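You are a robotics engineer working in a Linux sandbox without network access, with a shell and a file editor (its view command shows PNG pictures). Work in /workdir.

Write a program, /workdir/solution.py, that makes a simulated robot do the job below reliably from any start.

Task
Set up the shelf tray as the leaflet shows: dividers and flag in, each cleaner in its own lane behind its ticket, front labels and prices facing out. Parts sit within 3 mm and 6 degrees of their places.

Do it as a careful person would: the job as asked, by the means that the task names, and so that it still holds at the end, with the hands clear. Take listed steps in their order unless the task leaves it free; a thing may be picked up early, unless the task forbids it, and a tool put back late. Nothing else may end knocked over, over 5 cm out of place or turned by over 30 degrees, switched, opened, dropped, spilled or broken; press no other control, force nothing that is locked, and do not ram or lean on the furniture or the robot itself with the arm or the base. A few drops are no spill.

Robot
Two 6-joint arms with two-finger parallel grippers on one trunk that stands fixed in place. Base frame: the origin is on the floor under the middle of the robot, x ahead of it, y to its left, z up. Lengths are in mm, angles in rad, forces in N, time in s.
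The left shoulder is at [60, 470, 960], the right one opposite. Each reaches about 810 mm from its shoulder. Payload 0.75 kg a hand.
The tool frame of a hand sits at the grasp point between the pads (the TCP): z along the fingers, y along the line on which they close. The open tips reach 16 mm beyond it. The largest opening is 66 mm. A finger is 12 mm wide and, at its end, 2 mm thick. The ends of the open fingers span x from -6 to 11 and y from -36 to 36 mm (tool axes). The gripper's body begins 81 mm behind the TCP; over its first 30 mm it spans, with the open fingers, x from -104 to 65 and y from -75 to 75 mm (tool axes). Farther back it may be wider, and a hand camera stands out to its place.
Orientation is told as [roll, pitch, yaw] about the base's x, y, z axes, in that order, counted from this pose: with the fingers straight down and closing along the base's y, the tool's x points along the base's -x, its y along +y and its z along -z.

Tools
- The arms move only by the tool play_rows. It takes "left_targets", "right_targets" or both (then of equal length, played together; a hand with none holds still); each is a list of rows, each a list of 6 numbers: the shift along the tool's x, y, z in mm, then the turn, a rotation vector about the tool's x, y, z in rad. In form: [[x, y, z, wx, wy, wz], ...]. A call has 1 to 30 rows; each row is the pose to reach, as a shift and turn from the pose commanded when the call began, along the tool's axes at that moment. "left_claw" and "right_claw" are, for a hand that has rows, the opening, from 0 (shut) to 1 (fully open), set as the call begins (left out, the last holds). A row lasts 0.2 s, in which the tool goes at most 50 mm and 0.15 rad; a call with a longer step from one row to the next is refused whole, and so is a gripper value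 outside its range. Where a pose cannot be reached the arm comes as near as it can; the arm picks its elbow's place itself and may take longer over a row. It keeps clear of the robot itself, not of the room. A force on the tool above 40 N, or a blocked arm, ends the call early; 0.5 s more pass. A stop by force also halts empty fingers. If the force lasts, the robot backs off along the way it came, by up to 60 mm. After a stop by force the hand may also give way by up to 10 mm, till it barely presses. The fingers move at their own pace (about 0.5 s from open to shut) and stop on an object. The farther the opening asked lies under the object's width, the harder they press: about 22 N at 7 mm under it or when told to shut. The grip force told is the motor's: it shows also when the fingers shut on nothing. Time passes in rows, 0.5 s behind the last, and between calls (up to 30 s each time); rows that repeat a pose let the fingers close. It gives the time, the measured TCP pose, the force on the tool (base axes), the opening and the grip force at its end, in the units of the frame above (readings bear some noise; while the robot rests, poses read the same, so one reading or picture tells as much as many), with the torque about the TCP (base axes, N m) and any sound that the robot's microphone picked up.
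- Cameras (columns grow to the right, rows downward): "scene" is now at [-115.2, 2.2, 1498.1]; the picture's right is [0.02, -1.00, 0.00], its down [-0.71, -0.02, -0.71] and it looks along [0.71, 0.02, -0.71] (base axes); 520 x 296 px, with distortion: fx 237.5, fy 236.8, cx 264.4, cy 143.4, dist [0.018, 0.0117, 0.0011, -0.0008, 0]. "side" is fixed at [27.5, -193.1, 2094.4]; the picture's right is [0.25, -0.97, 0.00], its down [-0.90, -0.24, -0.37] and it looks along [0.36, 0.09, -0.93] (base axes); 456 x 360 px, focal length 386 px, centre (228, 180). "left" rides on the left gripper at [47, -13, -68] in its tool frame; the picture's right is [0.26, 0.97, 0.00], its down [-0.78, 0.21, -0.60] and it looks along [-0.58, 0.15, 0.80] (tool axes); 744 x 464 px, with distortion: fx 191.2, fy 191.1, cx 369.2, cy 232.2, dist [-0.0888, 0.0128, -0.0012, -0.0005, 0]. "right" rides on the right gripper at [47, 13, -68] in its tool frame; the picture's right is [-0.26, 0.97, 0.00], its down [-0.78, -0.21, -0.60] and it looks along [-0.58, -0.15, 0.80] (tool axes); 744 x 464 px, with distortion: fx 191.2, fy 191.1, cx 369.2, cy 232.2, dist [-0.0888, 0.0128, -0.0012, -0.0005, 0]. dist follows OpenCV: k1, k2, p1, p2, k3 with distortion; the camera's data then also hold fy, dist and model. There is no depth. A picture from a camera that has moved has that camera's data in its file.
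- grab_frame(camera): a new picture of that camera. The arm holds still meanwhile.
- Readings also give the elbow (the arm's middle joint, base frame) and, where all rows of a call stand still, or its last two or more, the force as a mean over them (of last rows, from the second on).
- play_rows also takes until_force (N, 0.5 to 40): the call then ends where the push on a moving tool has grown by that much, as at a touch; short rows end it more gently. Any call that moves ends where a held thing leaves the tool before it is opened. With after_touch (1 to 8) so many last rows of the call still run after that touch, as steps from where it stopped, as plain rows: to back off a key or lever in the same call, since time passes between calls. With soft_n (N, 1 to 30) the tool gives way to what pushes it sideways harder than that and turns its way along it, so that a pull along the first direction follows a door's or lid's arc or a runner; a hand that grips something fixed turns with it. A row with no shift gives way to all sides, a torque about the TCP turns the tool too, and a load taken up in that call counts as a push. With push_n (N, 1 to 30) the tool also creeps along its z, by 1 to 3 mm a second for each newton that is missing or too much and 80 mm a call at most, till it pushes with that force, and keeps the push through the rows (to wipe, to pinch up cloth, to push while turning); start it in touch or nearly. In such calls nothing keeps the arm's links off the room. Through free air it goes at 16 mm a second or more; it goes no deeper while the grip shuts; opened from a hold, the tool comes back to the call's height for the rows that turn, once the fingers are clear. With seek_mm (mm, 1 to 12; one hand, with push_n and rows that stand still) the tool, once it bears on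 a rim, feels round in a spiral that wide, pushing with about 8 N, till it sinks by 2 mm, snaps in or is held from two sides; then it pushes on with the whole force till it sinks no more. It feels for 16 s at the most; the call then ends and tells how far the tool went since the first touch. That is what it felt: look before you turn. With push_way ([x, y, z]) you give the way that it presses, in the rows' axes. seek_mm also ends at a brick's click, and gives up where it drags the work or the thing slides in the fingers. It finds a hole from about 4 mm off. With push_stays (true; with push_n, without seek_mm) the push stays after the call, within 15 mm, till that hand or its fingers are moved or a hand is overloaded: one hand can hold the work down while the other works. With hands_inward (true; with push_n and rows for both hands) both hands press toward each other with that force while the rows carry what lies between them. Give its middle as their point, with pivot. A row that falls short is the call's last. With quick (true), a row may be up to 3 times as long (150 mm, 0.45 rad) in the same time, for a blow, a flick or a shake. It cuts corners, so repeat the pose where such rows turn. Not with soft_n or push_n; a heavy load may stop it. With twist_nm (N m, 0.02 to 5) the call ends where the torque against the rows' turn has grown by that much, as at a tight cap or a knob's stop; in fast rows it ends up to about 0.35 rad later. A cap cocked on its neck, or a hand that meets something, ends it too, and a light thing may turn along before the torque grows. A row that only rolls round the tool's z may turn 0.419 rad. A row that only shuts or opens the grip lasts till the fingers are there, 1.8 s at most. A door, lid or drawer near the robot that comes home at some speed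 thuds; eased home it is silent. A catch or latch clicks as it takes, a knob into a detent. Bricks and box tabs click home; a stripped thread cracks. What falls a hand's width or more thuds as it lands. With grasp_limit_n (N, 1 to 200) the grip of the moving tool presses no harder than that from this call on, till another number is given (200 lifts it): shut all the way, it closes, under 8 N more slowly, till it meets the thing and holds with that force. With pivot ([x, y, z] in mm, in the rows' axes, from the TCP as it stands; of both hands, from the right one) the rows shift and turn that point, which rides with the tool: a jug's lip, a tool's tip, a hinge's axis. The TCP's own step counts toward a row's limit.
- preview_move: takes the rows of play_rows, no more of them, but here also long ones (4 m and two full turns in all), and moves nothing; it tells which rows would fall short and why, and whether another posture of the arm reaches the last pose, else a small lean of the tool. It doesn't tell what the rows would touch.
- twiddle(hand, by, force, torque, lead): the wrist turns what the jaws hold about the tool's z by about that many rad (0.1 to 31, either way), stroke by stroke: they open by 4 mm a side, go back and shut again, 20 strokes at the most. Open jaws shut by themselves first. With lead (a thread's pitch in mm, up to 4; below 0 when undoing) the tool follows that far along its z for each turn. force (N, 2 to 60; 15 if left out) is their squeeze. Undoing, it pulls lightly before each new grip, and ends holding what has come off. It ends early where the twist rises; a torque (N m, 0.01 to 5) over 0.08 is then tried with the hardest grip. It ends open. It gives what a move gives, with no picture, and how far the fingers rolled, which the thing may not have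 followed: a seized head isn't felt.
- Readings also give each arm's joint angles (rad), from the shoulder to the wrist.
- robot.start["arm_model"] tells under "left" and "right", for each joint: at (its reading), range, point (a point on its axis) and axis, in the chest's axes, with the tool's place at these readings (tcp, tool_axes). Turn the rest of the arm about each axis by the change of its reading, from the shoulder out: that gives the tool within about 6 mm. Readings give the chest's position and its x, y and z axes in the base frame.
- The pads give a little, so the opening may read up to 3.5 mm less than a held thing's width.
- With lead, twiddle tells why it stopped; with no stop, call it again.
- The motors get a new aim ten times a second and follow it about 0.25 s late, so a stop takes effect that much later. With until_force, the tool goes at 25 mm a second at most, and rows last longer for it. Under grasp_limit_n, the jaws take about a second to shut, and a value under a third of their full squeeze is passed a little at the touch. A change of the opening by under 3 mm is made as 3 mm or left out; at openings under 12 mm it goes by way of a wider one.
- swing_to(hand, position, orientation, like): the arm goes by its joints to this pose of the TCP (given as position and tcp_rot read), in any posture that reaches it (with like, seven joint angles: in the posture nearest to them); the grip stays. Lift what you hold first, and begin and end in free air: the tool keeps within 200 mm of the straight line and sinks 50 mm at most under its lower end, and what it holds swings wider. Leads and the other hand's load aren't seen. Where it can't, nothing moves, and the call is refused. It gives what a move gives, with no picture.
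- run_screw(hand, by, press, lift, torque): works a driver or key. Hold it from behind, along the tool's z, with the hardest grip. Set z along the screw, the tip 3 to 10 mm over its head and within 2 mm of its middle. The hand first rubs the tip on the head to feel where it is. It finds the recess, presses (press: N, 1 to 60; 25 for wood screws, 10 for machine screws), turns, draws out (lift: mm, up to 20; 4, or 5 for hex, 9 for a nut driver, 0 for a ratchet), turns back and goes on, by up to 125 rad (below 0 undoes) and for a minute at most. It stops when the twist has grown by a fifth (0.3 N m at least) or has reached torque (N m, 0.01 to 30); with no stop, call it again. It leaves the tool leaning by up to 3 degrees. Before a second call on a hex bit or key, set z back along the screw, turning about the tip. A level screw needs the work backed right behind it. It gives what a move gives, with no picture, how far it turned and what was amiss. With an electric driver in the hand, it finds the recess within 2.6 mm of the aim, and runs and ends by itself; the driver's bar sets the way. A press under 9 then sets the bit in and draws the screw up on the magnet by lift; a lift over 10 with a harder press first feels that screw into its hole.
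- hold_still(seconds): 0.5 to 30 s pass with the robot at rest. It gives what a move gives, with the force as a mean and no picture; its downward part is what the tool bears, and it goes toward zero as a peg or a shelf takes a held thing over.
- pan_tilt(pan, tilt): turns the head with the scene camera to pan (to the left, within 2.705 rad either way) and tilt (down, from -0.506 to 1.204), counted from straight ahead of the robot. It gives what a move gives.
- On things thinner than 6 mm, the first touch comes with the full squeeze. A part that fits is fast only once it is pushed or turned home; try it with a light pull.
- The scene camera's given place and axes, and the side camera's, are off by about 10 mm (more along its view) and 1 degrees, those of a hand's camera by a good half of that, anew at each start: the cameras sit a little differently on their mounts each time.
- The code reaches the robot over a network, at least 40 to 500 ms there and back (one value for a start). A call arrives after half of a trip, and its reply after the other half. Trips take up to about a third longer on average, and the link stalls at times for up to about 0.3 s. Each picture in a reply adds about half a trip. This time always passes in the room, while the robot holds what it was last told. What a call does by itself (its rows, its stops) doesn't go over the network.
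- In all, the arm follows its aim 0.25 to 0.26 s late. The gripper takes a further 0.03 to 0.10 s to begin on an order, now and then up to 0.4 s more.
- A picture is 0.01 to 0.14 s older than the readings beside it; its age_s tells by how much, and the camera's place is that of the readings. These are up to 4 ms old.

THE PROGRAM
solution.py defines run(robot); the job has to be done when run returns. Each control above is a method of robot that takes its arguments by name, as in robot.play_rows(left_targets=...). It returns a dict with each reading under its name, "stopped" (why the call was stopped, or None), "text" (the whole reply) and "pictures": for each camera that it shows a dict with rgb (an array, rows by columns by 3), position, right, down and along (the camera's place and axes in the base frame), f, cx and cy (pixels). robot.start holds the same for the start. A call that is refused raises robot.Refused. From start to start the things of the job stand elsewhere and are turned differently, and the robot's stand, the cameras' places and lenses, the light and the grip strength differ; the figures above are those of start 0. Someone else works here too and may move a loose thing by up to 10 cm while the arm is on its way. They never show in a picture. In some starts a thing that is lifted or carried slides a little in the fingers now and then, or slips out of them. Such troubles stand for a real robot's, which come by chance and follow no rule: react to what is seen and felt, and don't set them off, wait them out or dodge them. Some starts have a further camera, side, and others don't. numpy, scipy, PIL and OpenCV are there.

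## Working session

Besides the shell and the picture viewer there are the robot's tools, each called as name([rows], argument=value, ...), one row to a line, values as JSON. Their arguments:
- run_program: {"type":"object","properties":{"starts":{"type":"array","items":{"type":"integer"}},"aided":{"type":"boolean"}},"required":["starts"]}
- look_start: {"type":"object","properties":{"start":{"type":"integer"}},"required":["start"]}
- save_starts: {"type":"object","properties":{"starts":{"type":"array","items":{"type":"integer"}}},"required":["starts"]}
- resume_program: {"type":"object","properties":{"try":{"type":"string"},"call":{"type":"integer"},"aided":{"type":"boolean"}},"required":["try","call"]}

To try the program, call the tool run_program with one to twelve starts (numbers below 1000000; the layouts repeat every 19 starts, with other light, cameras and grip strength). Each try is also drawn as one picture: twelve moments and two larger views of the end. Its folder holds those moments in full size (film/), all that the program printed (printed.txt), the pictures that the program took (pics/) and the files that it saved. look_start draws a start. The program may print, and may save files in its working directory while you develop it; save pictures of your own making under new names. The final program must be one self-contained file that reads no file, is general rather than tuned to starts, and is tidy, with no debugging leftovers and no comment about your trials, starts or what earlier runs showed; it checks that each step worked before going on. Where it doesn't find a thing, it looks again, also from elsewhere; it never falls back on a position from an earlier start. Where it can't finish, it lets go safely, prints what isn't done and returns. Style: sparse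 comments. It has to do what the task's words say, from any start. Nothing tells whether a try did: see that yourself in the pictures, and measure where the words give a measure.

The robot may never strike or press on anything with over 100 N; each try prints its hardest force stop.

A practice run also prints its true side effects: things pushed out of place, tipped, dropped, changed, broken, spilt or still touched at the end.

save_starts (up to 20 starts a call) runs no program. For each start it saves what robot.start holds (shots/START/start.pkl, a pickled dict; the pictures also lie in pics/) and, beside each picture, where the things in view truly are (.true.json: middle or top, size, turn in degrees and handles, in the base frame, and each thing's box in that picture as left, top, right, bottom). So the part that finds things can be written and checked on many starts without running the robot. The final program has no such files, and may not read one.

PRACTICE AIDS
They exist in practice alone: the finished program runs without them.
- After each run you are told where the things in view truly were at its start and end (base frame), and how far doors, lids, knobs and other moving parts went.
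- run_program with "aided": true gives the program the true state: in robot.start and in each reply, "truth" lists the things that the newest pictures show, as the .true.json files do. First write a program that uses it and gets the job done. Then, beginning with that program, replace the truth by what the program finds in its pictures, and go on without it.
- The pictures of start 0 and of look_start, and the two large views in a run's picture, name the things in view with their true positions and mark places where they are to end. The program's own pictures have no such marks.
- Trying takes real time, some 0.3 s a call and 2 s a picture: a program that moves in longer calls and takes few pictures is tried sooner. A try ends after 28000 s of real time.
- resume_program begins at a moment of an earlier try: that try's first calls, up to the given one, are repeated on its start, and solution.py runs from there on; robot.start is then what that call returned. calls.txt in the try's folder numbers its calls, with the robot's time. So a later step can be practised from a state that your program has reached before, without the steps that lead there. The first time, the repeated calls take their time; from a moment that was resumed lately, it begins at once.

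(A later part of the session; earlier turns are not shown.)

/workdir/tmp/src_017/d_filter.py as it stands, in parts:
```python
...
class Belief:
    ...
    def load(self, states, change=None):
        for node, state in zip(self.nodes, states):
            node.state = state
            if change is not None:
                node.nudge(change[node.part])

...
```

```bash
cd /workdir; ls dev tmp | head -120 | tr '\n' ' '; wc -l dev/*.py
```

```text
dev: ba.py base0.py base1.py e.sh ed.py eng0.py fake.py fing1.py fing2.py kin0.py lab.py moved.py moves.py pics.py plot.py replay.py sc.py score.py sfm.py show.py t.sh trace.py tray_ba.py tray_ba2.py tray_ba3.py w.py zoom.py  tmp: a.png anch.txt armfit.py b.png band.py bot.py bot2.py byaw.py byawA.pkl byawB.pkl c.png calls.pkl calls.py col.py collect.py d.png d1.py d2.py d3.py d4.py dbg1.py dbg2.py dbg3.py det1.py det2.py det3.py det4.py dry.py dryA.txt dryA0.txt dryB.txt dryB0.txt dryall.sh e015.txt e019.txt e16.py e17.py e18.py ed1.py ed2.py ed3.py edit1.py edit2.py edit3.py exp1.py exp2.py exp3.py f1.py fing.pkl fing3.py fitE.py flagt.py flagu.py frc.pkl frc.py fric.py g1.py gripmove.py j_carton.png j_holder.png j_tray.png joint.py keep.py lab1.py lab2.py lab3.py lay.py lay2.py leaf45.npy leaf46.npy log.pkl marks.py meas.pkl meas.py o1.txt o2.txt old_label.py only.py plant.pkl plant.py plant2.py plant3.py plant4.py plant5.py pool.txt poses2_bath.pkl poses2_bleach.pkl poses2_jug.pkl poses2_toilet.pkl poses_bath.pkl    46 dev/ba.py
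   40 dev/base0.py
   57 dev/base1.py
    7 dev/ed.py
  103 dev/eng0.py
   74 dev/fake.py
   34 dev/fing1.py
   59 dev/fing2.py
   30 dev/kin0.py
   23 dev/lab.py
   25 dev/moved.py
   19 dev/moves.py
   16 dev/pics.py
    9 dev/plot.py
   58 dev/replay.py
   18 dev/sc.py
   21 dev/score.py
   55 dev/sfm.py
   14 dev/show.py
  122 dev/trace.py
   33 dev/tray_ba.py
   42 dev/tray_ba2.py
   40 dev/tray_ba3.py
   17 dev/w.py
   10 dev/zoom.py
  972 total
```

```bash
cd /workdir && cat dev/replay.py; cat tmp/byaw.py; df -h /workdir | tail -1; du -sh runs | tail -1
```

```text
exec(open('/workdir/dev/lab.py').read())
class Rob:
    class Refused(Exception): pass
    def __init__(s,start): s.start=start
def read_log(name):
    F=open(f'/workdir/runs/{name}/log.pkl','rb'); x=pickle.load(F)
    if isinstance(x,dict): return x
    d=dict(start=x[1],log=[],snaps=[])
    while True:
        try: k,v=pickle.load(F)
        except Exception: return d
        d['log' if k=='log' else 'snaps'].append(v)
class Run:
    def __init__(s,name):
        s.name=name; s.d=read_log(name); s.files=sorted(glob.glob(f'/workdir/runs/{name}/pics/*.png'),key=lambda p:int(os.path.basename(p).split('_')[0])); s.files=[p for p in s.files if '/000_' not in p]; s.job=Job(Rob(s.d['start'])); s.snaps=s.d['snaps']; s.log=s.d['log']
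    def truth(s,n):
        for k in range(s.snaps[n]['log'],-1,-1):
            if s.log[k][2].get('truth'): return s.log[k][2]['truth']
    def shot(s,n):
        j,sn=s.job,s.snaps[n]; N=j.belief.nodes
        j.belief.load(sn['states']); j.belief.P=sn['P'].astype(float)
        for node,p,name in zip(N,sn['parents'],sn['names']):
            node.parent=None if p is None else N[p]
            if name and name!=node.name: node.name=name; node.shape=Shape(ticket_pieces(TICKETS.get(name.split()[0],WHITE)))
        j.known[:]=[N[i] for i in sn['known']]; j.tickets=[N[i] for i in sn['tickets']]
        for b,f in zip(j.bottles,sn['facing']): b.facing=f.copy()
        for a,v in zip(j.arms,sn['arms']):
            a.__dict__.update(v); a.held=None if v['held'] is None else N[v['held']]
        arm=dict(L=j.left,R=j.right,S=None)[sn['who']]; lens=N[sn['lens']]
        pic=s.log[sn['log']][2]['pictures'][arm.side if arm else 'scene']
        if 'rgb' not in pic: pic=dict(pic,rgb=cv2.imread(s.files[n])[...,::-1])
        sh=Shot(pic,lens,j.known); sh.raw=pic['rgb']; sh.arm=arm
        for each in j.arms: sh.hands+=each.fingers(lens,inv(each.camera.state)) if each is arm else each.fingers(None,each.pose())+[Body(None,'hand',HAND,None,each.pose())]
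        return sh
    def true_of(s,n,part,anchor=None):
        """true pose of a part, carried over to the believed frame through the tray"""
        T=s.truth(n); key=part.name.split()[0]; tr=[t for t in T if 'tray' in t['name']]; c=[t for t in T if key in t['name']]
        if not tr or not c: return None
        A=s.job.tray.pose()@inv(true_pose(tr[0])); P=[A@true_pose(t) for t in c]; P=min(P,key=lambda P:norm(P[:3,3]-part.pose()[:3,3]))
        return P if norm(P[:3,3]-part.pose()[:3,3])<25 else None
def crop(im,sh,body,S=2,m=25):
    uv=sh.pixel(put(body.pose(),body.shape.corners)); uv=uv[uv[:,0]>-999]; a=np.maximum(uv.min(0)-m,0).astype(int); b=np.minimum(uv.max(0)+m,sh.size).astype(int)
    return im[a[1]*S:b[1]*S,a[0]*S:b[0]*S]
def tile(ims,path,H=420,W=1500):
    rows=[[]]
    for im in ims:
        k=min(H/im.shape[0],W/2/im.shape[1]); im=cv2.resize(im,None,fx=k,fy=k,interpolation=cv2.INTER_AREA); im=np.pad(im,((0,H+2-im.shape[0]),(0,3),(0,0)))
        if sum(x.shape[1] for x in rows[-1])+im.shape[1]>W: rows.append([])
        rows[-1].append(im)
    rows=[np.hstack(r) for r in rows]; w=max(r.shape[1] for r in rows)
    cv2.imwrite(path,np.vstack([np.pad(r,((0,0),(0,w-r.shape[1]),(0,0))) for r in rows])[...,::-1])
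class Set(Run):
    def __init__(s,name):
        s.items=pickle.load(open(f'/workdir/tmp/set_{name}.pkl','rb')); s.job=Job(Rob(s.items[0]['start'])); s.snaps={}; s.log={}; s.T={}
        for it in s.items: s.snaps[it['n']]=it['snap']; s.log[it['snap']['log']]=(0,0,dict(pictures=dict(left=it['pic'],right=it['pic']))); s.T[it['n']]=it['truth']
    def truth(s,n): return s.T[n]
    def __iter__(s):
        for it in s.items: sh=s.shot(it['n']); yield it['n'],sh,s.job.belief.nodes[it['b']]
exec(open('/workdir/dev/replay.py').read())
import re
out=[]
for name in sys.argv[2:]:
    R=Run(name); j=R.job; L=open(f'/workdir/runs/{name}/trace.txt').read()
    ns=sorted({int(n) for l in re.findall(r'fit bleach .*',L) for n in re.findall(r'[LR](\d+)=0\.[5-9]',l)})
    for n in ns:
        if n+2>=len(R.snaps): continue
        sh=R.shot(n); T=R.truth(n)
        for b in j.bottles:
            if b.name!='bleach' or b not in j.known: continue
            c=[t for t in T if 'bleach' in t['name'] and norm(np.array(t['centre'][:2])-b.pose()[:2,3])<15]
            if not c: continue
            keep=j.belief.snapshot(); b.loosen(spread(1.5,(.5,.5,0))); q=fit(sh,b,[b],.5)
            if q and q>=.5:
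                e=np.degrees(wrap(rad(c[0]['yaw']+90)-heading(b.pose()))); b.state=b.state@upright(0,0,0,rad(e))
                ev=read_label(sh,b); near=np.arange(-8,9); k=near[ev[near].argmax()]
                if abs(k)<8 and ev[k]>max(3,.7*ev.max()):
                    v=put(inv(b.pose()),sh.camera.pose()[:3,3])-(0,0,40); a,m,c_=ev[k-1],ev[k],ev[k+1]
                    out.append((np.degrees(np.arctan2(v[1],v[0]))%360,np.degrees(np.arctan2(v[2],norm(v[:2]))),norm(v),m,2*(k+.5*(a-c_)/(a-2*m+c_)),2*k))
            j.belief.restore(keep)
pickle.dump(out,open(f'/workdir/tmp/byaw{sys.argv[1]}.pkl','wb'))
/dev/vda        252G   22G   60G  27% /
20G	runs
```

```bash
cd /workdir && export OMP_NUM_THREADS=1 && (python3 tmp/byaw.py A 018_start133 018_start134 018_start135 018_start136 018_start137 & python3 tmp/byaw.py B 018_start139 018_start140 018_start142 018_start143 018_start144; wait) 2>&1 | tail -5; python3 - <<'EOF'
import pickle,numpy as np
X=np.array(sum([pickle.load(open(f'/workdir/tmp/byaw{k}.pkl','rb')) for k in 'AB'],[]))
print(len(X))
for a in range(0,360,20):
    m=(X[:,0]>=a)&(X[:,0]<a+20)
    if m.sum(): print(a,m.sum(),'elev %.0f dist %.0f ev %.1f  err %.2f sd %.2f max %.1f'%(X[m,1].mean(),X[m,2].mean(),X[m,3].mean(),X[m,4].mean(),X[m,4].std(),np.abs(X[m,4]).max()))
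for lo,hi in ((3,5),(5,8),(8,12),(12,20),(20,99)):
    m=(X[:,3]>=lo)&(X[:,3]<hi)
    if m.sum(): print('ev',lo,m.sum(),'err %.2f sd %.2f'%(X[m,4].mean(),X[m,4].std()))
EOF
```

```text
Traceback (most recent call last):
  File "/workdir/tmp/byaw.py", line 16, in <module>
    e=np.degrees(wrap(rad(c[0]['yaw']+90)-heading(b.pose()))); b.state=b.state@upright(0,0,0,rad(e))
                 ^^^^
NameError: name 'wrap' is not defined
213
40 6 elev 12 dist 456 ev 10.3  err -2.29 sd 0.58 max 3.4
140 5 elev 17 dist 257 ev 11.8  err -0.59 sd 2.20 max 4.9
160 75 elev 15 dist 284 ev 10.5  err -1.38 sd 2.55 max 10.8
180 34 elev 20 dist 256 ev 13.2  err -2.13 sd 2.78 max 8.2
200 46 elev 59 dist 193 ev 14.0  err -1.54 sd 1.11 max 4.8
220 14 elev 59 dist 201 ev 16.4  err -1.94 sd 0.69 max 3.5
260 1 elev 37 dist 279 ev 3.4  err 13.45 sd 0.00 max 13.5
280 32 elev 47 dist 261 ev 8.6  err -1.47 sd 2.63 max 10.0
ev 3 29 err -2.35 sd 3.87
ev 5 54 err -2.08 sd 3.00
ev 8 57 err -1.27 sd 1.65
ev 12 34 err -0.72 sd 1.60
ev 20 39 err -1.20 sd 1.41
```

```bash
cd /workdir && export OMP_NUM_THREADS=1 && sed -i 's/^import re$/import re\nwrap=lambda a:(a+np.pi)%(2*np.pi)-np.pi/' tmp/byaw.py && rm tmp/byaw?.pkl && (python3 tmp/byaw.py A 018_start133 018_start134 018_start135 018_start136 018_start137 & python3 tmp/byaw.py B 018_start139 018_start140 018_start142 018_start143 018_start144; wait) 2>&1 | tail -5; cat > tmp/byaw2.py <<'EOF'
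import pickle,numpy as np
X=np.array(sum([pickle.load(open(f'/workdir/tmp/byaw{k}.pkl','rb')) for k in 'AB'],[]))
print(len(X))
for a in range(0,360,20):
  for hi in (0,1):
    m=(X[:,0]>=a)&(X[:,0]<a+20)&((X[:,1]>35)==hi)
    if m.sum(): print(a,m.sum(),'elev %.0f dist %.0f ev %.1f  err %.2f med %.2f sd %.2f max %.1f'%(X[m,1].mean(),X[m,2].mean(),X[m,3].mean(),X[m,4].mean(),np.median(X[m,4]),X[m,4].std(),np.abs(X[m,4]).max()))
for lo,hi in ((3,5),(5,8),(8,12),(12,20),(20,99)):
    m=(X[:,3]>=lo)&(X[:,3]<hi)
    if m.sum(): print('ev',lo,m.sum(),'err %.2f sd %.2f'%(X[m,4].mean(),X[m,4].std()))
EOF
python3 tmp/byaw2.py
```

```text
251
20 2 elev 17 dist 434 ev 8.6  err -0.43 med -0.43 sd 0.15 max 0.6
40 6 elev 13 dist 457 ev 8.4  err 1.01 med 0.69 sd 1.26 max 3.7
60 1 elev 20 dist 485 ev 7.4  err 0.13 med 0.13 sd 0.00 max 0.1
80 4 elev 29 dist 278 ev 14.4  err 1.59 med 1.77 sd 0.77 max 2.4
120 1 elev 51 dist 238 ev 14.7  err 2.31 med 2.31 sd 0.00 max 2.3
140 10 elev 29 dist 308 ev 8.0  err -0.35 med -0.48 sd 2.11 max 2.8
140 7 elev 49 dist 252 ev 13.0  err 2.13 med 2.61 sd 1.25 max 3.2
160 51 elev 14 dist 293 ev 10.0  err 0.77 med 1.12 sd 1.66 max 4.8
160 1 elev 67 dist 177 ev 3.2  err 14.16 med 14.16 sd 0.00 max 14.2
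180 33 elev 15 dist 292 ev 12.5  err -1.56 med -1.74 sd 1.49 max 4.3
180 18 elev 59 dist 189 ev 13.2  err 1.25 med 1.49 sd 1.90 max 4.1
200 1 elev 34 dist 277 ev 5.7  err -1.47 med -1.47 sd 0.00 max 1.5
200 65 elev 61 dist 190 ev 12.9  err -0.85 med -0.82 sd 1.00 max 3.4
220 14 elev 58 dist 188 ev 11.2  err -2.47 med -2.06 sd 2.52 max 9.9
240 2 elev 34 dist 332 ev 3.9  err -5.51 med -5.51 sd 0.99 max 6.5
240 1 elev 51 dist 239 ev 21.1  err -1.02 med -1.02 sd 0.00 max 1.0
260 6 elev 39 dist 275 ev 5.6  err 4.22 med 4.74 sd 1.63 max 6.2
280 28 elev 47 dist 263 ev 8.5  err -0.43 med -0.49 sd 0.88 max 2.8
ev 3 38 err -0.52 sd 3.56
ev 5 67 err -0.36 sd 2.05
ev 8 64 err -0.16 sd 1.59
ev 12 43 err 0.62 sd 1.94
ev 20 39 err -0.31 sd 1.70
```

run_program(starts=[425872,176185,470209,284947,262094,605915,231298,946369,965719,121561,197899,531848])

```text
start 425872: the program ran to its end; ended at 1412 s after 727 calls; force stops 0; side effects: none; picture: runs/020_start425872/film.png
truly, at the start (base frame, mm): shelf tray middle [407.0, 86.0, 904.0], turned -99.0 degrees; lane divider middle [371.0, 403.0, 916.0], turned -88.0 degrees; lane divider middle [373.0, 364.0, 916.0], turned -88.0 degrees; lane divider middle [374.0, 324.0, 916.0], turned -88.0 degrees; teal price ticket middle [359.0, 460.0, 909.0], turned -88.0 degrees; yellow price ticket middle [312.0, 529.0, 909.0], turned -88.0 degrees; purple price ticket middle [314.0, 458.0, 909.0], turned -88.0 degrees; green price ticket middle [357.0, 531.0, 909.0], turned -88.0 degrees; offer flag middle [417.0, 523.0, 1001.0], turned -88.0 degrees; small bathroom cleaner bottle middle [364.0, -161.0, 969.0], turned -83.0 degrees; small floor cleaner jug middle [366.0, -255.0, 973.0], turned -94.0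 degrees; small bleach bottle middle [369.0, -346.0, 956.0], turned -19.0 degrees; small toilet cleaner bottle middle [371.0, -422.0, 959.0], turned -113.0 degrees; small toilet cleaner bottle middle [450.0, -163.0, 959.0], turned 83.0 degrees; small bleach bottle middle [452.0, -248.0, 956.0], turned -129.0 degrees; small bathroom cleaner bottle middle [454.0, -319.0, 969.0], turned -9.0 degrees
truly, at the end (base frame, mm): shelf tray middle [407.0, 86.0, 904.0], turned -99.0 degrees; lane divider middle [420.0, 164.0, 921.0], turned -99.0 degrees; lane divider middle [408.0, 93.0, 921.0], turned -99.0 degrees; lane divider middle [391.0, -8.0, 921.0], turned -99.0 degrees; teal price ticket middle [347.0, 219.0, 913.0], turned -99.0 degrees; yellow price ticket middle [334.0, 141.0, 913.0], turned -99.0 degrees; purple price ticket middle [320.0, 56.0, 913.0], turned -99.0 degrees; green price ticket middle [307.0, -28.0, 913.0], turned -99.0 degrees; offer flag middle [487.0, 73.0, 1005.0], turned -99.0 degrees; small bathroom cleaner bottle middle [434.0, 125.0, 978.0], turned -99.0 degrees; small floor cleaner jug middle [424.0, 40.0, 981.0], turned -98.0 degrees; small bleach bottle middle [416.0, -47.0, 964.0], turned -99.0 degrees; small toilet cleaner bottle middle [447.0, 202.0, 967.0], turned -99.0 degrees; small toilet cleaner bottle middle [392.0, 211.0, 967.0], turned -99.0 degrees; small bleach bottle middle [356.0, -37.0, 964.0], turned -99.0 degrees; small bathroom cleaner bottle middle [381.0, 134.0, 978.0], turned -99.0 degrees
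The tray is set up.

start 176185: the program ran to its end; ended at 1885 s after 863 calls; force stops 0; side effects: none; picture: runs/020_start176185/film.png
truly, at the start (base frame, mm): shelf tray middle [381.0, 39.0, 904.0], turned -89.0 degrees; lane divider middle [379.0, 355.0, 916.0], turned -91.0 degrees; lane divider middle [378.0, 315.0, 916.0], turned -91.0 degrees; lane divider middle [377.0, 275.0, 916.0], turned -91.0 degrees; teal price ticket middle [371.0, 412.0, 909.0], turned -91.0 degrees; yellow price ticket middle [327.0, 484.0, 909.0], turned -91.0 degrees; purple price ticket middle [326.0, 413.0, 909.0], turned -91.0 degrees; green price ticket middle [372.0, 483.0, 909.0], turned -91.0 degrees; offer flag middle [432.0, 471.0, 1001.0], turned -91.0 degrees; small bathroom cleaner bottle middle [394.0, -212.0, 969.0], turned -92.0 degrees; small floor cleaner jug middle [381.0, -305.0, 973.0], turned -103.0 degrees; small bleach bottle middle [368.0, -395.0, 956.0], turned -28.0 degrees; small toilet cleaner bottle middle [359.0, -471.0, 959.0], turned -122.0 degrees; small toilet cleaner bottle middle [478.0, -228.0, 959.0], turned 74.0 degrees; small bleach bottle middle [467.0, -312.0, 956.0], turned -138.0 degrees; small bathroom cleaner bottle middle [457.0, -382.0, 969.0], turned -18.0 degrees
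truly, at the end (base frame, mm): shelf tray middle [381.0, 39.0, 904.0], turned -89.0 degrees; lane divider middle [380.0, 118.0, 921.0], turned -89.0 degrees; lane divider middle [381.0, 46.0, 921.0], turned -89.0 degrees; lane divider middle [383.0, -56.0, 921.0], turned -89.0 degrees; teal price ticket middle [299.0, 158.0, 913.0], turned -89.0 degrees; yellow price ticket middle [300.0, 80.0, 913.0], turned -89.0 degrees; purple price ticket middle [301.0, -6.0, 913.0], turned -89.0 degrees; green price ticket middle [303.0, -92.0, 913.0], turned -89.0 degrees; offer flag middle [461.0, 40.0, 1006.0], turned -89.0 degrees; small bathroom cleaner bottle middle [401.0, 82.0, 978.0], turned -89.0 degrees; small floor cleaner jug middle [405.0, -5.0, 981.0], turned -90.0 degrees; small bleach bottle middle [413.0, -89.0, 964.0], turned -90.0 degrees; small toilet cleaner bottle middle [400.0, 160.0, 967.0], turned -89.0 degrees; small toilet cleaner bottle middle [345.0, 160.0, 967.0], turned -88.0 degrees; small bleach bottle middle [353.0, -91.0, 964.0], turned -91.0 degrees; small bathroom cleaner bottle middle [345.0, 82.0, 978.0], turned -91.0 degrees
The tray is set up.

start 470209: the program ran to its end; ended at 1634 s after 890 calls; force stops 0; side effects: none; picture: runs/020_start470209/film.png
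truly, at the start (base frame, mm): shelf tray middle [413.0, 40.0, 904.0], turned -89.0 degrees; lane divider middle [388.0, 362.0, 916.0], turned -85.0 degrees; lane divider middle [392.0, 323.0, 916.0], turned -85.0 degrees; lane divider middle [395.0, 283.0, 916.0], turned -85.0 degrees; teal price ticket middle [374.0, 418.0, 909.0], turned -85.0 degrees; yellow price ticket middle [323.0, 485.0, 909.0], turned -85.0 degrees; purple price ticket middle [329.0, 415.0, 909.0], turned -85.0 degrees; green price ticket middle [368.0, 489.0, 909.0], turned -85.0 degrees; offer flag middle [428.0, 484.0, 1001.0], turned -85.0 degrees; small bathroom cleaner bottle middle [368.0, -229.0, 969.0], turned -88.0 degrees; small floor cleaner jug middle [361.0, -323.0, 973.0], turned -99.0 degrees; small bleach bottle middle [355.0, -414.0, 956.0], turned -24.0 degrees; small toilet cleaner bottle middle [350.0, -489.0, 959.0], turned -118.0 degrees; small toilet cleaner bottle middle [454.0, -239.0, 959.0], turned 78.0 degrees; small bleach bottle middle [448.0, -324.0, 956.0], turned -134.0 degrees; small bathroom cleaner bottle middle [442.0, -395.0, 969.0], turned -14.0 degrees
truly, at the end (base frame, mm): shelf tray middle [413.0, 40.0, 904.0], turned -89.0 degrees; lane divider middle [412.0, 119.0, 921.0], turned -89.0 degrees; lane divider middle [413.0, 47.0, 921.0], turned -89.0 degrees; lane divider middle [415.0, -54.0, 921.0], turned -89.0 degrees; teal price ticket middle [330.0, 160.0, 913.0], turned -89.0 degrees; yellow price ticket middle [332.0, 82.0, 913.0], turned -89.0 degrees; purple price ticket middle [333.0, -6.0, 913.0], turned -89.0 degrees; green price ticket middle [335.0, -91.0, 913.0], turned -89.0 degrees; offer flag middle [495.0, 41.0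, 1005.0], turned -90.0 degrees; small bathroom cleaner bottle middle [434.0, 83.0, 978.0], turned -89.0 degrees; small floor cleaner jug middle [437.0, -4.0, 981.0], turned -89.0 degrees; small bleach bottle middle [445.0, -88.0, 964.0], turned -89.0 degrees; small toilet cleaner bottle middle [432.0, 161.0, 967.0], turned -89.0 degrees; small toilet cleaner bottle middle [376.0, 160.0, 967.0], turned -89.0 degrees; small bleach bottle middle [386.0, -91.0, 964.0], turned -88.0 degrees; small bathroom cleaner bottle middle [378.0, 82.0, 978.0], turned -89.0 degrees
The tray is set up.

start 284947: the program ran to its end; ended at 1570 s after 880 calls; force stops 0; side effects: none; picture: runs/020_start284947/film.png
truly, at the start (base frame, mm): shelf tray middle [506.0, 40.0, 904.0], turned -83.0 degrees; lane divider middle [485.0, 353.0, 916.0], turned -94.0 degrees; lane divider middle [482.0, 313.0, 916.0], turned -94.0 degrees; lane divider middle [479.0, 273.0, 916.0], turned -94.0 degrees; teal price ticket middle [479.0, 410.0, 909.0], turned -94.0 degrees; yellow price ticket middle [440.0, 484.0, 909.0], turned -94.0 degrees; purple price ticket middle [434.0, 414.0, 909.0], turned -94.0 degrees; green price ticket middle [485.0, 481.0, 909.0], turned -94.0 degrees; offer flag middle [544.0, 467.0, 1001.0], turned -94.0 degrees; small bathroom cleaner bottle middle [493.0, -208.0, 969.0], turned -91.0 degrees; small floor cleaner jug middle [481.0, -302.0, 973.0], turned -102.0 degrees; small bleach bottle middle [470.0, -392.0, 956.0], turned -27.0 degrees; small toilet cleaner bottle middle [462.0, -467.0, 959.0], turned -121.0 degrees; small toilet cleaner bottle middle [577.0, -223.0, 959.0], turned 75.0 degrees; small bleach bottle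 middle [567.0, -307.0, 956.0], turned -137.0 degrees; small bathroom cleaner bottle middle [559.0, -377.0, 969.0], turned -17.0 degrees
truly, at the end (base frame, mm): shelf tray middle [506.0, 40.0, 904.0], turned -83.0 degrees; lane divider middle [497.0, 119.0, 921.0], turned -83.0 degrees; lane divider middle [505.0, 47.0, 921.0], turned -83.0 degrees; lane divider middle [518.0, -54.0, 921.0], turned -83.0 degrees; teal price ticket middle [412.0, 151.0, 913.0], turned -83.0 degrees; yellow price ticket middle [421.0, 73.0, 913.0], turned -83.0 degrees; purple price ticket middle [431.0, -13.0, 913.0], turned -83.0 degrees; green price ticket middle [441.0, -97.0, 913.0], turned -83.0 degrees; offer flag middle [587.0, 49.0, 1005.0], turned -84.0 degrees; small bathroom cleaner bottle middle [521.0, 85.0, 978.0], turned -83.0 degrees; small floor cleaner jug middle [535.0, 0.0, 981.0], turned -82.0 degrees; small bleach bottle middle [551.0, -85.0, 964.0], turned -84.0 degrees; small toilet cleaner bottle middle [513.0, 164.0, 967.0], turned -83.0 degrees; small toilet cleaner bottle middle [458.0, 156.0, 967.0], turned -83.0 degrees; small bleach bottle middle [491.0, -91.0, 964.0], turned -82.0 degrees; small bathroom cleaner bottle middle [467.0, 79.0, 978.0], turned -84.0 degrees
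The tray is set up.

start 262094: the program ran to its end; ended at 1507 s after 778 calls; force stops 0; side effects: none; picture: runs/020_start262094/film.png
truly, at the start (base frame, mm): shelf tray middle [390.0, 103.0, 904.0], turned -89.0 degrees; lane divider middle [373.0, 411.0, 916.0], turned -92.0 degrees; lane divider middle [371.0, 371.0, 916.0], turned -92.0 degrees; lane divider middle [370.0, 331.0, 916.0], turned -92.0 degrees; teal price ticket middle [365.0, 469.0, 909.0], turned -92.0 degrees; yellow price ticket middle [322.0, 541.0, 909.0], turned -92.0 degrees; purple price ticket middle [320.0, 470.0, 909.0], turned -92.0 degrees; green price ticket middle [367.0, 540.0, 909.0], turned -92.0 degrees; offer flag middle [427.0, 528.0, 1001.0], turned -92.0 degrees; small bathroom cleaner bottle middle [356.0, -169.0, 969.0], turned -79.0 degrees; small floor cleaner jug middle [363.0, -263.0, 973.0], turned -90.0 degrees; small bleach bottle middle [371.0, -353.0, 956.0], turned -15.0 degrees; small toilet cleaner bottle middle [378.0, -429.0, 959.0], turned -109.0 degrees; small toilet cleaner bottle middle [442.0, -166.0, 959.0], turned 87.0 degrees; small bleach bottle middle [449.0, -251.0, 956.0], turned -125.0 degrees; small bathroom cleaner bottle middle [455.0, -321.0, 969.0], turned -5.0 degrees
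truly, at the end (base frame, mm): shelf tray middle [390.0, 103.0, 904.0], turned -89.0 degrees; lane divider middle [389.0, 182.0, 921.0], turned -89.0 degrees; lane divider middle [389.0, 110.0, 921.0], turned -89.0 degrees; lane divider middle [391.0, 9.0, 921.0], turned -89.0 degrees; teal price ticket middle [307.0, 223.0, 913.0], turned -89.0 degrees; yellow price ticket middle [309.0, 145.0, 913.0], turned -89.0 degrees; purple price ticket middle [310.0, 58.0, 913.0], turned -89.0 degrees; green price ticket middle [311.0, -27.0, 913.0], turned -89.0 degrees; offer flag middle [471.0, 104.0, 1005.0], turned -89.0 degrees; small bathroom cleaner bottle middle [409.0, 146.0, 978.0], turned -89.0 degrees; small floor cleaner jug middle [415.0, 60.0, 981.0], turned -88.0 degrees; small bleach bottle middle [422.0, -25.0, 964.0], turned -90.0 degrees; small toilet cleaner bottle middle [408.0, 223.0, 967.0], turned -89.0 degrees; small toilet cleaner bottle middle [354.0, 225.0, 967.0], turned -88.0 degrees; small bleach bottle middle [362.0, -26.0, 964.0], turned -87.0 degrees; small bathroom cleaner bottle middle [355.0, 146.0, 978.0], turned -89.0 degrees
The tray is set up.

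start 605915: the program ran to its end; ended at 1632 s after 872 calls; force stops 0; side effects: none; picture: runs/020_start605915/film.png
truly, at the start (base frame, mm): shelf tray middle [435.0, 37.0, 904.0], turned -88.0 degrees; lane divider middle [435.0, 362.0, 916.0], turned -92.0 degrees; lane divider middle [433.0, 322.0, 916.0], turned -92.0 degrees; lane divider middle [432.0, 282.0, 916.0], turned -92.0 degrees; teal price ticket middle [427.0, 419.0, 909.0], turned -92.0 degrees; yellow price ticket middle [384.0, 491.0, 909.0], turned -92.0 degrees; purple price ticket middle [382.0, 420.0, 909.0], turned -92.0 degrees; green price ticket middle [429.0, 490.0, 909.0], turned -92.0 degrees; offer flag middle [489.0, 478.0, 1001.0], turned -92.0 degrees; small bathroom cleaner bottle middle [412.0, -214.0, 969.0], turned -85.0 degrees; small floor cleaner jug middle [410.0, -308.0, 973.0], turned -96.0 degrees; small bleach bottle middle [408.0, -399.0, 956.0], turned -21.0 degrees; small toilet cleaner bottle middle [407.0, -475.0, 959.0], turned -115.0 degrees; small toilet cleaner bottle middle [498.0, -220.0, 959.0], turned 81.0 degrees; small bleach bottle middle [496.0, -305.0, 956.0], turned -131.0 degrees; small bathroom cleaner bottle middle [494.0, -376.0, 969.0], turned -11.0 degrees
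truly, at the end (base frame, mm): shelf tray middle [435.0, 37.0, 904.0], turned -88.0 degrees; lane divider middle [433.0, 116.0, 921.0], turned -88.0 degrees; lane divider middle [435.0, 44.0, 921.0], turned -88.0 degrees; lane divider middle [438.0, -58.0, 921.0], turned -88.0 degrees; teal price ticket middle [350.0, 156.0, 913.0], turned -88.0 degrees; yellow price ticket middle [353.0, 77.0, 913.0], turned -88.0 degrees; purple price ticket middle [356.0, -10.0, 913.0], turned -88.0 degrees; green price ticket middle [360.0, -95.0, 913.0], turned -88.0 degrees; offer flag middle [517.0, 40.0, 1005.0], turned -88.0 degrees; small bathroom cleaner bottle middle [454.0, 81.0, 978.0], turned -88.0 degrees; small floor cleaner jug middle [461.0, -6.0, 981.0], turned -87.0 degrees; small bleach bottle middle [471.0, -91.0, 964.0], turned -89.0 degrees; small toilet cleaner bottle middle [451.0, 160.0, 967.0], turned -88.0 degrees; small toilet cleaner bottle middle [396.0, 157.0, 967.0], turned -90.0 degrees; small bleach bottle middle [411.0, -93.0, 964.0], turned -88.0 degrees; small bathroom cleaner bottle middle [398.0, 78.0, 978.0], turned -88.0 degrees
The tray is set up.

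start 231298: the program ran to its end; ended at 1744 s after 733 calls; force stops 0; side effects: none; picture: runs/020_start231298/film.png
truly, at the start (base frame, mm): shelf tray middle [396.0, -4.0, 904.0], turned -92.0 degrees; lane divider middle [385.0, 300.0, 916.0], turned -90.0 degrees; lane divider middle [385.0, 260.0, 916.0], turned -90.0 degrees; lane divider middle [385.0, 220.0, 916.0], turned -90.0 degrees; teal price ticket middle [375.0, 357.0, 909.0], turned -90.0 degrees; yellow price ticket middle [330.0, 428.0, 909.0], turned -90.0 degrees; purple price ticket middle [330.0, 357.0, 909.0], turned -90.0 degrees; green price ticket middle [375.0, 428.0, 909.0], turned -90.0 degrees; offer flag middle [435.0, 418.0, 1001.0], turned -90.0 degrees; small bathroom cleaner bottle middle [367.0, -295.0, 969.0], turned -88.0 degrees; small floor cleaner jug middle [361.0, -389.0, 973.0], turned -99.0 degrees; small bleach bottle middle [354.0, -480.0, 956.0], turned -24.0 degrees; small toilet cleaner bottle middle [350.0, -556.0, 959.0], turned -118.0 degrees; small toilet cleaner bottle middle [453.0, -305.0, 959.0], turned 78.0 degrees; small bleach bottle middle [447.0, -390.0, 956.0], turned -134.0 degrees; small bathroom cleaner bottle middle [442.0, -461.0, 969.0], turned -14.0 degrees
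truly, at the end (base frame, mm): shelf tray middle [396.0, -4.0, 904.0], turned -92.0 degrees; lane divider middle [399.0, 76.0, 921.0], turned -93.0 degrees; lane divider middle [397.0, 4.0, 921.0], turned -92.0 degrees; lane divider middle [393.0, -98.0, 921.0], turned -92.0 degrees; teal price ticket middle [321.0, 120.0, 913.0], turned -92.0 degrees; yellow price ticket middle [318.0, 43.0, 913.0], turned -92.0 degrees; purple price ticket middle [314.0, -44.0, 913.0], turned -92.0 degrees; green price ticket middle [310.0, -130.0, 913.0], turned -92.0 degrees; offer flag middle [478.0, -7.0, 1005.0], turned -92.0 degrees; small bathroom cleaner bottle middle [418.0, 39.0, 978.0], turned -92.0 degrees; small floor cleaner jug middle [418.0, -48.0, 981.0], turned -92.0 degrees; small bleach bottle middle [422.0, -134.0, 964.0], turned -94.0 degrees; small toilet cleaner bottle middle [423.0, 117.0, 967.0], turned -92.0 degrees; small toilet cleaner bottle middle [367.0, 118.0, 967.0], turned -92.0 degrees; small bleach bottle middle [361.0, -131.0, 964.0], turned -92.0 degrees; small bathroom cleaner bottle middle [364.0, 42.0, 978.0], turned -92.0 degrees
The tray is set up.

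start 946369: the program ran to its end; ended at 1603 s after 766 calls; force stops 0; side effects: none; picture: runs/020_start946369/film.png
truly, at the start (base frame, mm): shelf tray middle [381.0, 39.0, 904.0], turned -89.0 degrees; lane divider middle [379.0, 355.0, 916.0], turned -91.0 degrees; lane divider middle [378.0, 315.0, 916.0], turned -91.0 degrees; lane divider middle [377.0, 275.0, 916.0], turned -91.0 degrees; teal price ticket middle [371.0, 412.0, 909.0], turned -91.0 degrees; yellow price ticket middle [327.0, 484.0, 909.0], turned -91.0 degrees; purple price ticket middle [326.0, 413.0, 909.0], turned -91.0 degrees; green price ticket middle [372.0, 483.0, 909.0], turned -91.0 degrees; offer flag middle [432.0, 471.0, 1001.0], turned -91.0 degrees; small bathroom cleaner bottle middle [394.0, -212.0, 969.0], turned -92.0 degrees; small floor cleaner jug middle [381.0, -305.0, 973.0], turned -103.0 degrees; small bleach bottle middle [368.0, -395.0, 956.0], turned -28.0 degrees; small toilet cleaner bottle middle [359.0, -471.0, 959.0], turned -122.0 degrees; small toilet cleaner bottle middle [478.0, -228.0, 959.0], turned 74.0 degrees; small bleach bottle middle [467.0, -312.0, 956.0], turned -138.0 degrees; small bathroom cleaner bottle middle [457.0, -382.0, 969.0], turned -18.0 degrees
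truly, at the end (base frame, mm): shelf tray middle [381.0, 39.0, 904.0], turned -89.0 degrees; lane divider middle [379.0, 118.0, 921.0], turned -89.0 degrees; lane divider middle [382.0, 46.0, 921.0], turned -89.0 degrees; lane divider middle [383.0, -56.0, 921.0], turned -89.0 degrees; teal price ticket middle [298.0, 159.0, 913.0], turned -89.0 degrees; yellow price ticket middle [300.0, 80.0, 913.0], turned -89.0 degrees; purple price ticket middle [301.0, -7.0, 913.0], turned -89.0 degrees; green price ticket middle [303.0, -91.0, 913.0], turned -89.0 degrees; offer flag middle [462.0, 40.0, 1005.0], turned -87.0 degrees; small bathroom cleaner bottle middle [401.0, 83.0, 978.0], turned -89.0 degrees; small floor cleaner jug middle [405.0, -5.0, 981.0], turned -90.0 degrees; small bleach bottle middle [413.0, -90.0, 964.0], turned -90.0 degrees; small toilet cleaner bottle middle [399.0, 162.0, 967.0], turned -88.0 degrees; small toilet cleaner bottle middle [346.0, 161.0, 967.0], turned -88.0 degrees; small bleach bottle middle [354.0, -90.0, 964.0], turned -88.0 degrees; small bathroom cleaner bottle middle [345.0, 82.0, 978.0], turned -88.0 degrees
The tray is set up.

start 965719: the program ran to its end; ended at 1580 s after 743 calls; force stops 0; side effects: none; picture: runs/020_start965719/film.png
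truly, at the start (base frame, mm): shelf tray middle [407.0, 86.0, 904.0], turned -99.0 degrees; lane divider middle [371.0, 403.0, 916.0], turned -88.0 degrees; lane divider middle [373.0, 363.0, 916.0], turned -88.0 degrees; lane divider middle [374.0, 323.0, 916.0], turned -88.0 degrees; teal price ticket middle [359.0, 460.0, 909.0], turned -88.0 degrees; yellow price ticket middle [312.0, 529.0, 909.0], turned -88.0 degrees; purple price ticket middle [314.0, 458.0, 909.0], turned -88.0 degrees; green price ticket middle [357.0, 531.0, 909.0], turned -88.0 degrees; offer flag middle [417.0, 523.0, 1001.0], turned -88.0 degrees; small bathroom cleaner bottle middle [364.0, -161.0, 969.0], turned -83.0 degrees; small floor cleaner jug middle [366.0, -255.0, 973.0], turned -94.0 degrees; small bleach bottle middle [368.0, -346.0, 956.0], turned -19.0 degrees; small toilet cleaner bottle middle [371.0, -422.0, 959.0], turned -113.0 degrees; small toilet cleaner bottle middle [450.0, -163.0, 959.0], turned 83.0 degrees; small bleach bottle middle [452.0, -248.0, 956.0], turned -129.0 degrees; small bathroom cleaner bottle middle [454.0, -319.0, 969.0], turned -9.0 degrees
truly, at the end (base frame, mm): shelf tray middle [407.0, 86.0, 904.0], turned -99.0 degrees; lane divider middle [420.0, 164.0, 921.0], turned -99.0 degrees; lane divider middle [409.0, 92.0, 921.0], turned -99.0 degrees; lane divider middle [391.0, -8.0, 921.0], turned -99.0 degrees; teal price ticket middle [347.0, 219.0, 913.0], turned -100.0 degrees; yellow price ticket middle [334.0, 141.0, 913.0], turned -99.0 degrees; purple price ticket middle [320.0, 56.0, 913.0], turned -99.0 degrees; green price ticket middle [306.0, -29.0, 913.0], turned -99.0 degrees; offer flag middle [487.0, 72.0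, 1005.0], turned -100.0 degrees; small bathroom cleaner bottle middle [435.0, 124.0, 978.0], turned -99.0 degrees; small floor cleaner jug middle [423.0, 39.0, 981.0], turned -99.0 degrees; small bleach bottle middle [415.0, -47.0, 964.0], turned -99.0 degrees; small toilet cleaner bottle middle [447.0, 201.0, 967.0], turned -100.0 degrees; small toilet cleaner bottle middle [393.0, 212.0, 967.0], turned -97.0 degrees; small bleach bottle middle [356.0, -37.0, 964.0], turned -99.0 degrees; small bathroom cleaner bottle middle [379.0, 134.0, 978.0], turned -100.0 degrees
The tray is set up.

start 121561: the program ran to its end; ended at 1611 s after 846 calls; force stops 0; side effects: none; picture: runs/020_start121561/film.png
truly, at the start (base frame, mm): shelf tray middle [510.0, 98.0, 904.0], turned -91.0 degrees; lane divider middle [485.0, 400.0, 916.0], turned -90.0 degrees; lane divider middle [485.0, 360.0, 916.0], turned -90.0 degrees; lane divider middle [485.0, 320.0, 916.0], turned -90.0 degrees; teal price ticket middle [475.0, 457.0, 909.0], turned -90.0 degrees; yellow price ticket middle [430.0, 528.0, 909.0], turned -90.0 degrees; purple price ticket middle [430.0, 457.0, 909.0], turned -90.0 degrees; green price ticket middle [475.0, 528.0, 909.0], turned -90.0 degrees; offer flag middle [535.0, 518.0, 1001.0], turned -90.0 degrees; small bathroom cleaner bottle middle [449.0, -210.0, 969.0], turned -78.0 degrees; small floor cleaner jug middle [459.0, -304.0, 973.0], turned -89.0 degrees; small bleach bottle middle [469.0, -394.0, 956.0], turned -14.0 degrees; small toilet cleaner bottle middle [478.0, -470.0, 959.0], turned -108.0 degrees; small toilet cleaner bottle middle [535.0, -205.0, 959.0], turned 88.0 degrees; small bleach bottle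 middle [544.0, -290.0, 956.0], turned -124.0 degrees; small bathroom cleaner bottle middle [552.0, -360.0, 969.0], turned -4.0 degrees
truly, at the end (base frame, mm): shelf tray middle [510.0, 98.0, 904.0], turned -91.0 degrees; lane divider middle [512.0, 177.0, 921.0], turned -91.0 degrees; lane divider middle [510.0, 105.0, 921.0], turned -91.0 degrees; lane divider middle [508.0, 3.0, 921.0], turned -91.0 degrees; teal price ticket middle [432.0, 220.0, 913.0], turned -91.0 degrees; yellow price ticket middle [430.0, 143.0, 913.0], turned -91.0 degrees; purple price ticket middle [429.0, 55.0, 913.0], turned -91.0 degrees; green price ticket middle [426.0, -29.0, 913.0], turned -91.0 degrees; offer flag middle [591.0, 96.0, 1005.0], turned -91.0 degrees; small bathroom cleaner bottle middle [531.0, 139.0, 978.0], turned -92.0 degrees; small floor cleaner jug middle [533.0, 53.0, 981.0], turned -91.0 degrees; small bleach bottle middle [538.0, -32.0, 964.0], turned -91.0 degrees; small toilet cleaner bottle middle [533.0, 218.0, 967.0], turned -92.0 degrees; small toilet cleaner bottle middle [478.0, 220.0, 967.0], turned -91.0 degrees; small bleach bottle middle [477.0, -31.0, 964.0], turned -91.0 degrees; small bathroom cleaner bottle middle [476.0, 141.0, 978.0], turned -91.0 degrees
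The tray is set up.

start 197899: the program ran to its end; ended at 1523 s after 712 calls; force stops 0; side effects: none; picture: runs/020_start197899/film.png
truly, at the start (base frame, mm): shelf tray middle [438.0, -6.0, 904.0], turned -86.0 degrees; lane divider middle [427.0, 299.0, 916.0], turned -96.0 degrees; lane divider middle [423.0, 259.0, 916.0], turned -96.0 degrees; lane divider middle [419.0, 219.0, 916.0], turned -96.0 degrees; teal price ticket middle [422.0, 356.0, 909.0], turned -96.0 degrees; yellow price ticket middle [385.0, 431.0, 909.0], turned -96.0 degrees; purple price ticket middle [378.0, 361.0, 909.0], turned -96.0 degrees; green price ticket middle [429.0, 427.0, 909.0], turned -96.0 degrees; offer flag middle [488.0, 411.0, 1001.0], turned -96.0 degrees; small bathroom cleaner bottle middle [438.0, -256.0, 969.0], turned -80.0 degrees; small floor cleaner jug middle [444.0, -350.0, 973.0], turned -91.0 degrees; small bleach bottle middle [450.0, -441.0, 956.0], turned -16.0 degrees; small toilet cleaner bottle middle [456.0, -516.0, 959.0], turned -110.0 degrees; small toilet cleaner bottle middle [524.0, -255.0, 959.0], turned 86.0 degrees; small bleach bottle middle [530.0, -340.0, 956.0], turned -126.0 degrees; small bathroom cleaner bottle middle [534.0, -410.0, 969.0], turned -6.0 degrees
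truly, at the end (base frame, mm): shelf tray middle [438.0, -6.0, 904.0], turned -86.0 degrees; lane divider middle [433.0, 73.0, 921.0], turned -86.0 degrees; lane divider middle [438.0, 1.0, 921.0], turned -86.0 degrees; lane divider middle [445.0, -101.0, 921.0], turned -86.0 degrees; teal price ticket middle [350.0, 109.0, 913.0], turned -86.0 degrees; yellow price ticket middle [355.0, 31.0, 913.0], turned -86.0 degrees; purple price ticket middle [361.0, -56.0, 913.0], turned -86.0 degrees; green price ticket middle [366.0, -140.0, 913.0], turned -86.0 degrees; offer flag middle [520.0, -1.0, 1005.0], turned -87.0 degrees; small bathroom cleaner bottle middle [456.0, 38.0, 978.0], turned -87.0 degrees; small floor cleaner jug middle [465.0, -49.0, 981.0], turned -86.0 degrees; small bleach bottle middle [479.0, -134.0, 964.0], turned -87.0 degrees; small toilet cleaner bottle middle [452.0, 117.0, 967.0], turned -86.0 degrees; small toilet cleaner bottle middle [398.0, 112.0, 967.0], turned -85.0 degrees; small bleach bottle middle [418.0, -137.0, 964.0], turned -86.0 degrees; small bathroom cleaner bottle middle [401.0, 34.0, 978.0], turned -86.0 degrees
The tray is set up.

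start 531848: the program ran to its end; ended at 1768 s after 862 calls; force stops 0; side effects: none; picture: runs/020_start531848/film.png
truly, at the start (base frame, mm): shelf tray middle [494.0, -1.0, 904.0], turned -87.0 degrees; lane divider middle [490.0, 298.0, 916.0], turned -90.0 degrees; lane divider middle [490.0, 258.0, 916.0], turned -90.0 degrees; lane divider middle [490.0, 218.0, 916.0], turned -90.0 degrees; teal price ticket middle [481.0, 355.0, 909.0], turned -90.0 degrees; yellow price ticket middle [436.0, 426.0, 909.0], turned -90.0 degrees; purple price ticket middle [436.0, 355.0, 909.0], turned -90.0 degrees; green price ticket middle [481.0, 426.0, 909.0], turned -90.0 degrees; offer flag middle [541.0, 416.0, 1001.0], turned -90.0 degrees; small bathroom cleaner bottle middle [450.0, -276.0, 969.0], turned -76.0 degrees; small floor cleaner jug middle [463.0, -369.0, 973.0], turned -87.0 degrees; small bleach bottle middle [476.0, -459.0, 956.0], turned -12.0 degrees; small toilet cleaner bottle middle [488.0, -534.0, 959.0], turned -106.0 degrees; small toilet cleaner bottle middle [536.0, -268.0, 959.0], turned 90.0 degrees; small bleach bottle middle [548.0, -352.0, 956.0], turned -122.0 degrees; small bathroom cleaner bottle middle [558.0, -422.0, 969.0], turned -2.0 degrees
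truly, at the end (base frame, mm): shelf tray middle [494.0, -1.0, 904.0], turned -87.0 degrees; lane divider middle [490.0, 78.0, 921.0], turned -87.0 degrees; lane divider middle [494.0, 7.0, 921.0], turned -87.0 degrees; lane divider middle [499.0, -95.0, 921.0], turned -87.0 degrees; teal price ticket middle [407.0, 117.0, 913.0], turned -87.0 degrees; yellow price ticket middle [411.0, 38.0, 913.0], turned -87.0 degrees; purple price ticket middle [416.0, -49.0, 913.0], turned -87.0 degrees; green price ticket middle [420.0, -134.0, 913.0], turned -87.0 degrees; offer flag middle [575.0, 2.0, 1005.0], turned -87.0 degrees; small bathroom cleaner bottle middle [512.0, 44.0, 978.0], turned -87.0 degrees; small floor cleaner jug middle [521.0, -42.0, 981.0], turned -86.0 degrees; small bleach bottle middle [531.0, -129.0, 964.0], turned -88.0 degrees; small toilet cleaner bottle middle [508.0, 121.0, 967.0], turned -87.0 degrees; small toilet cleaner bottle middle [454.0, 119.0, 967.0], turned -87.0 degrees; small bleach bottle middle [471.0, -131.0, 964.0], turned -88.0 degrees; small bathroom cleaner bottle middle [457.0, 40.0, 978.0], turned -87.0 degrees
The tray is set up.
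```

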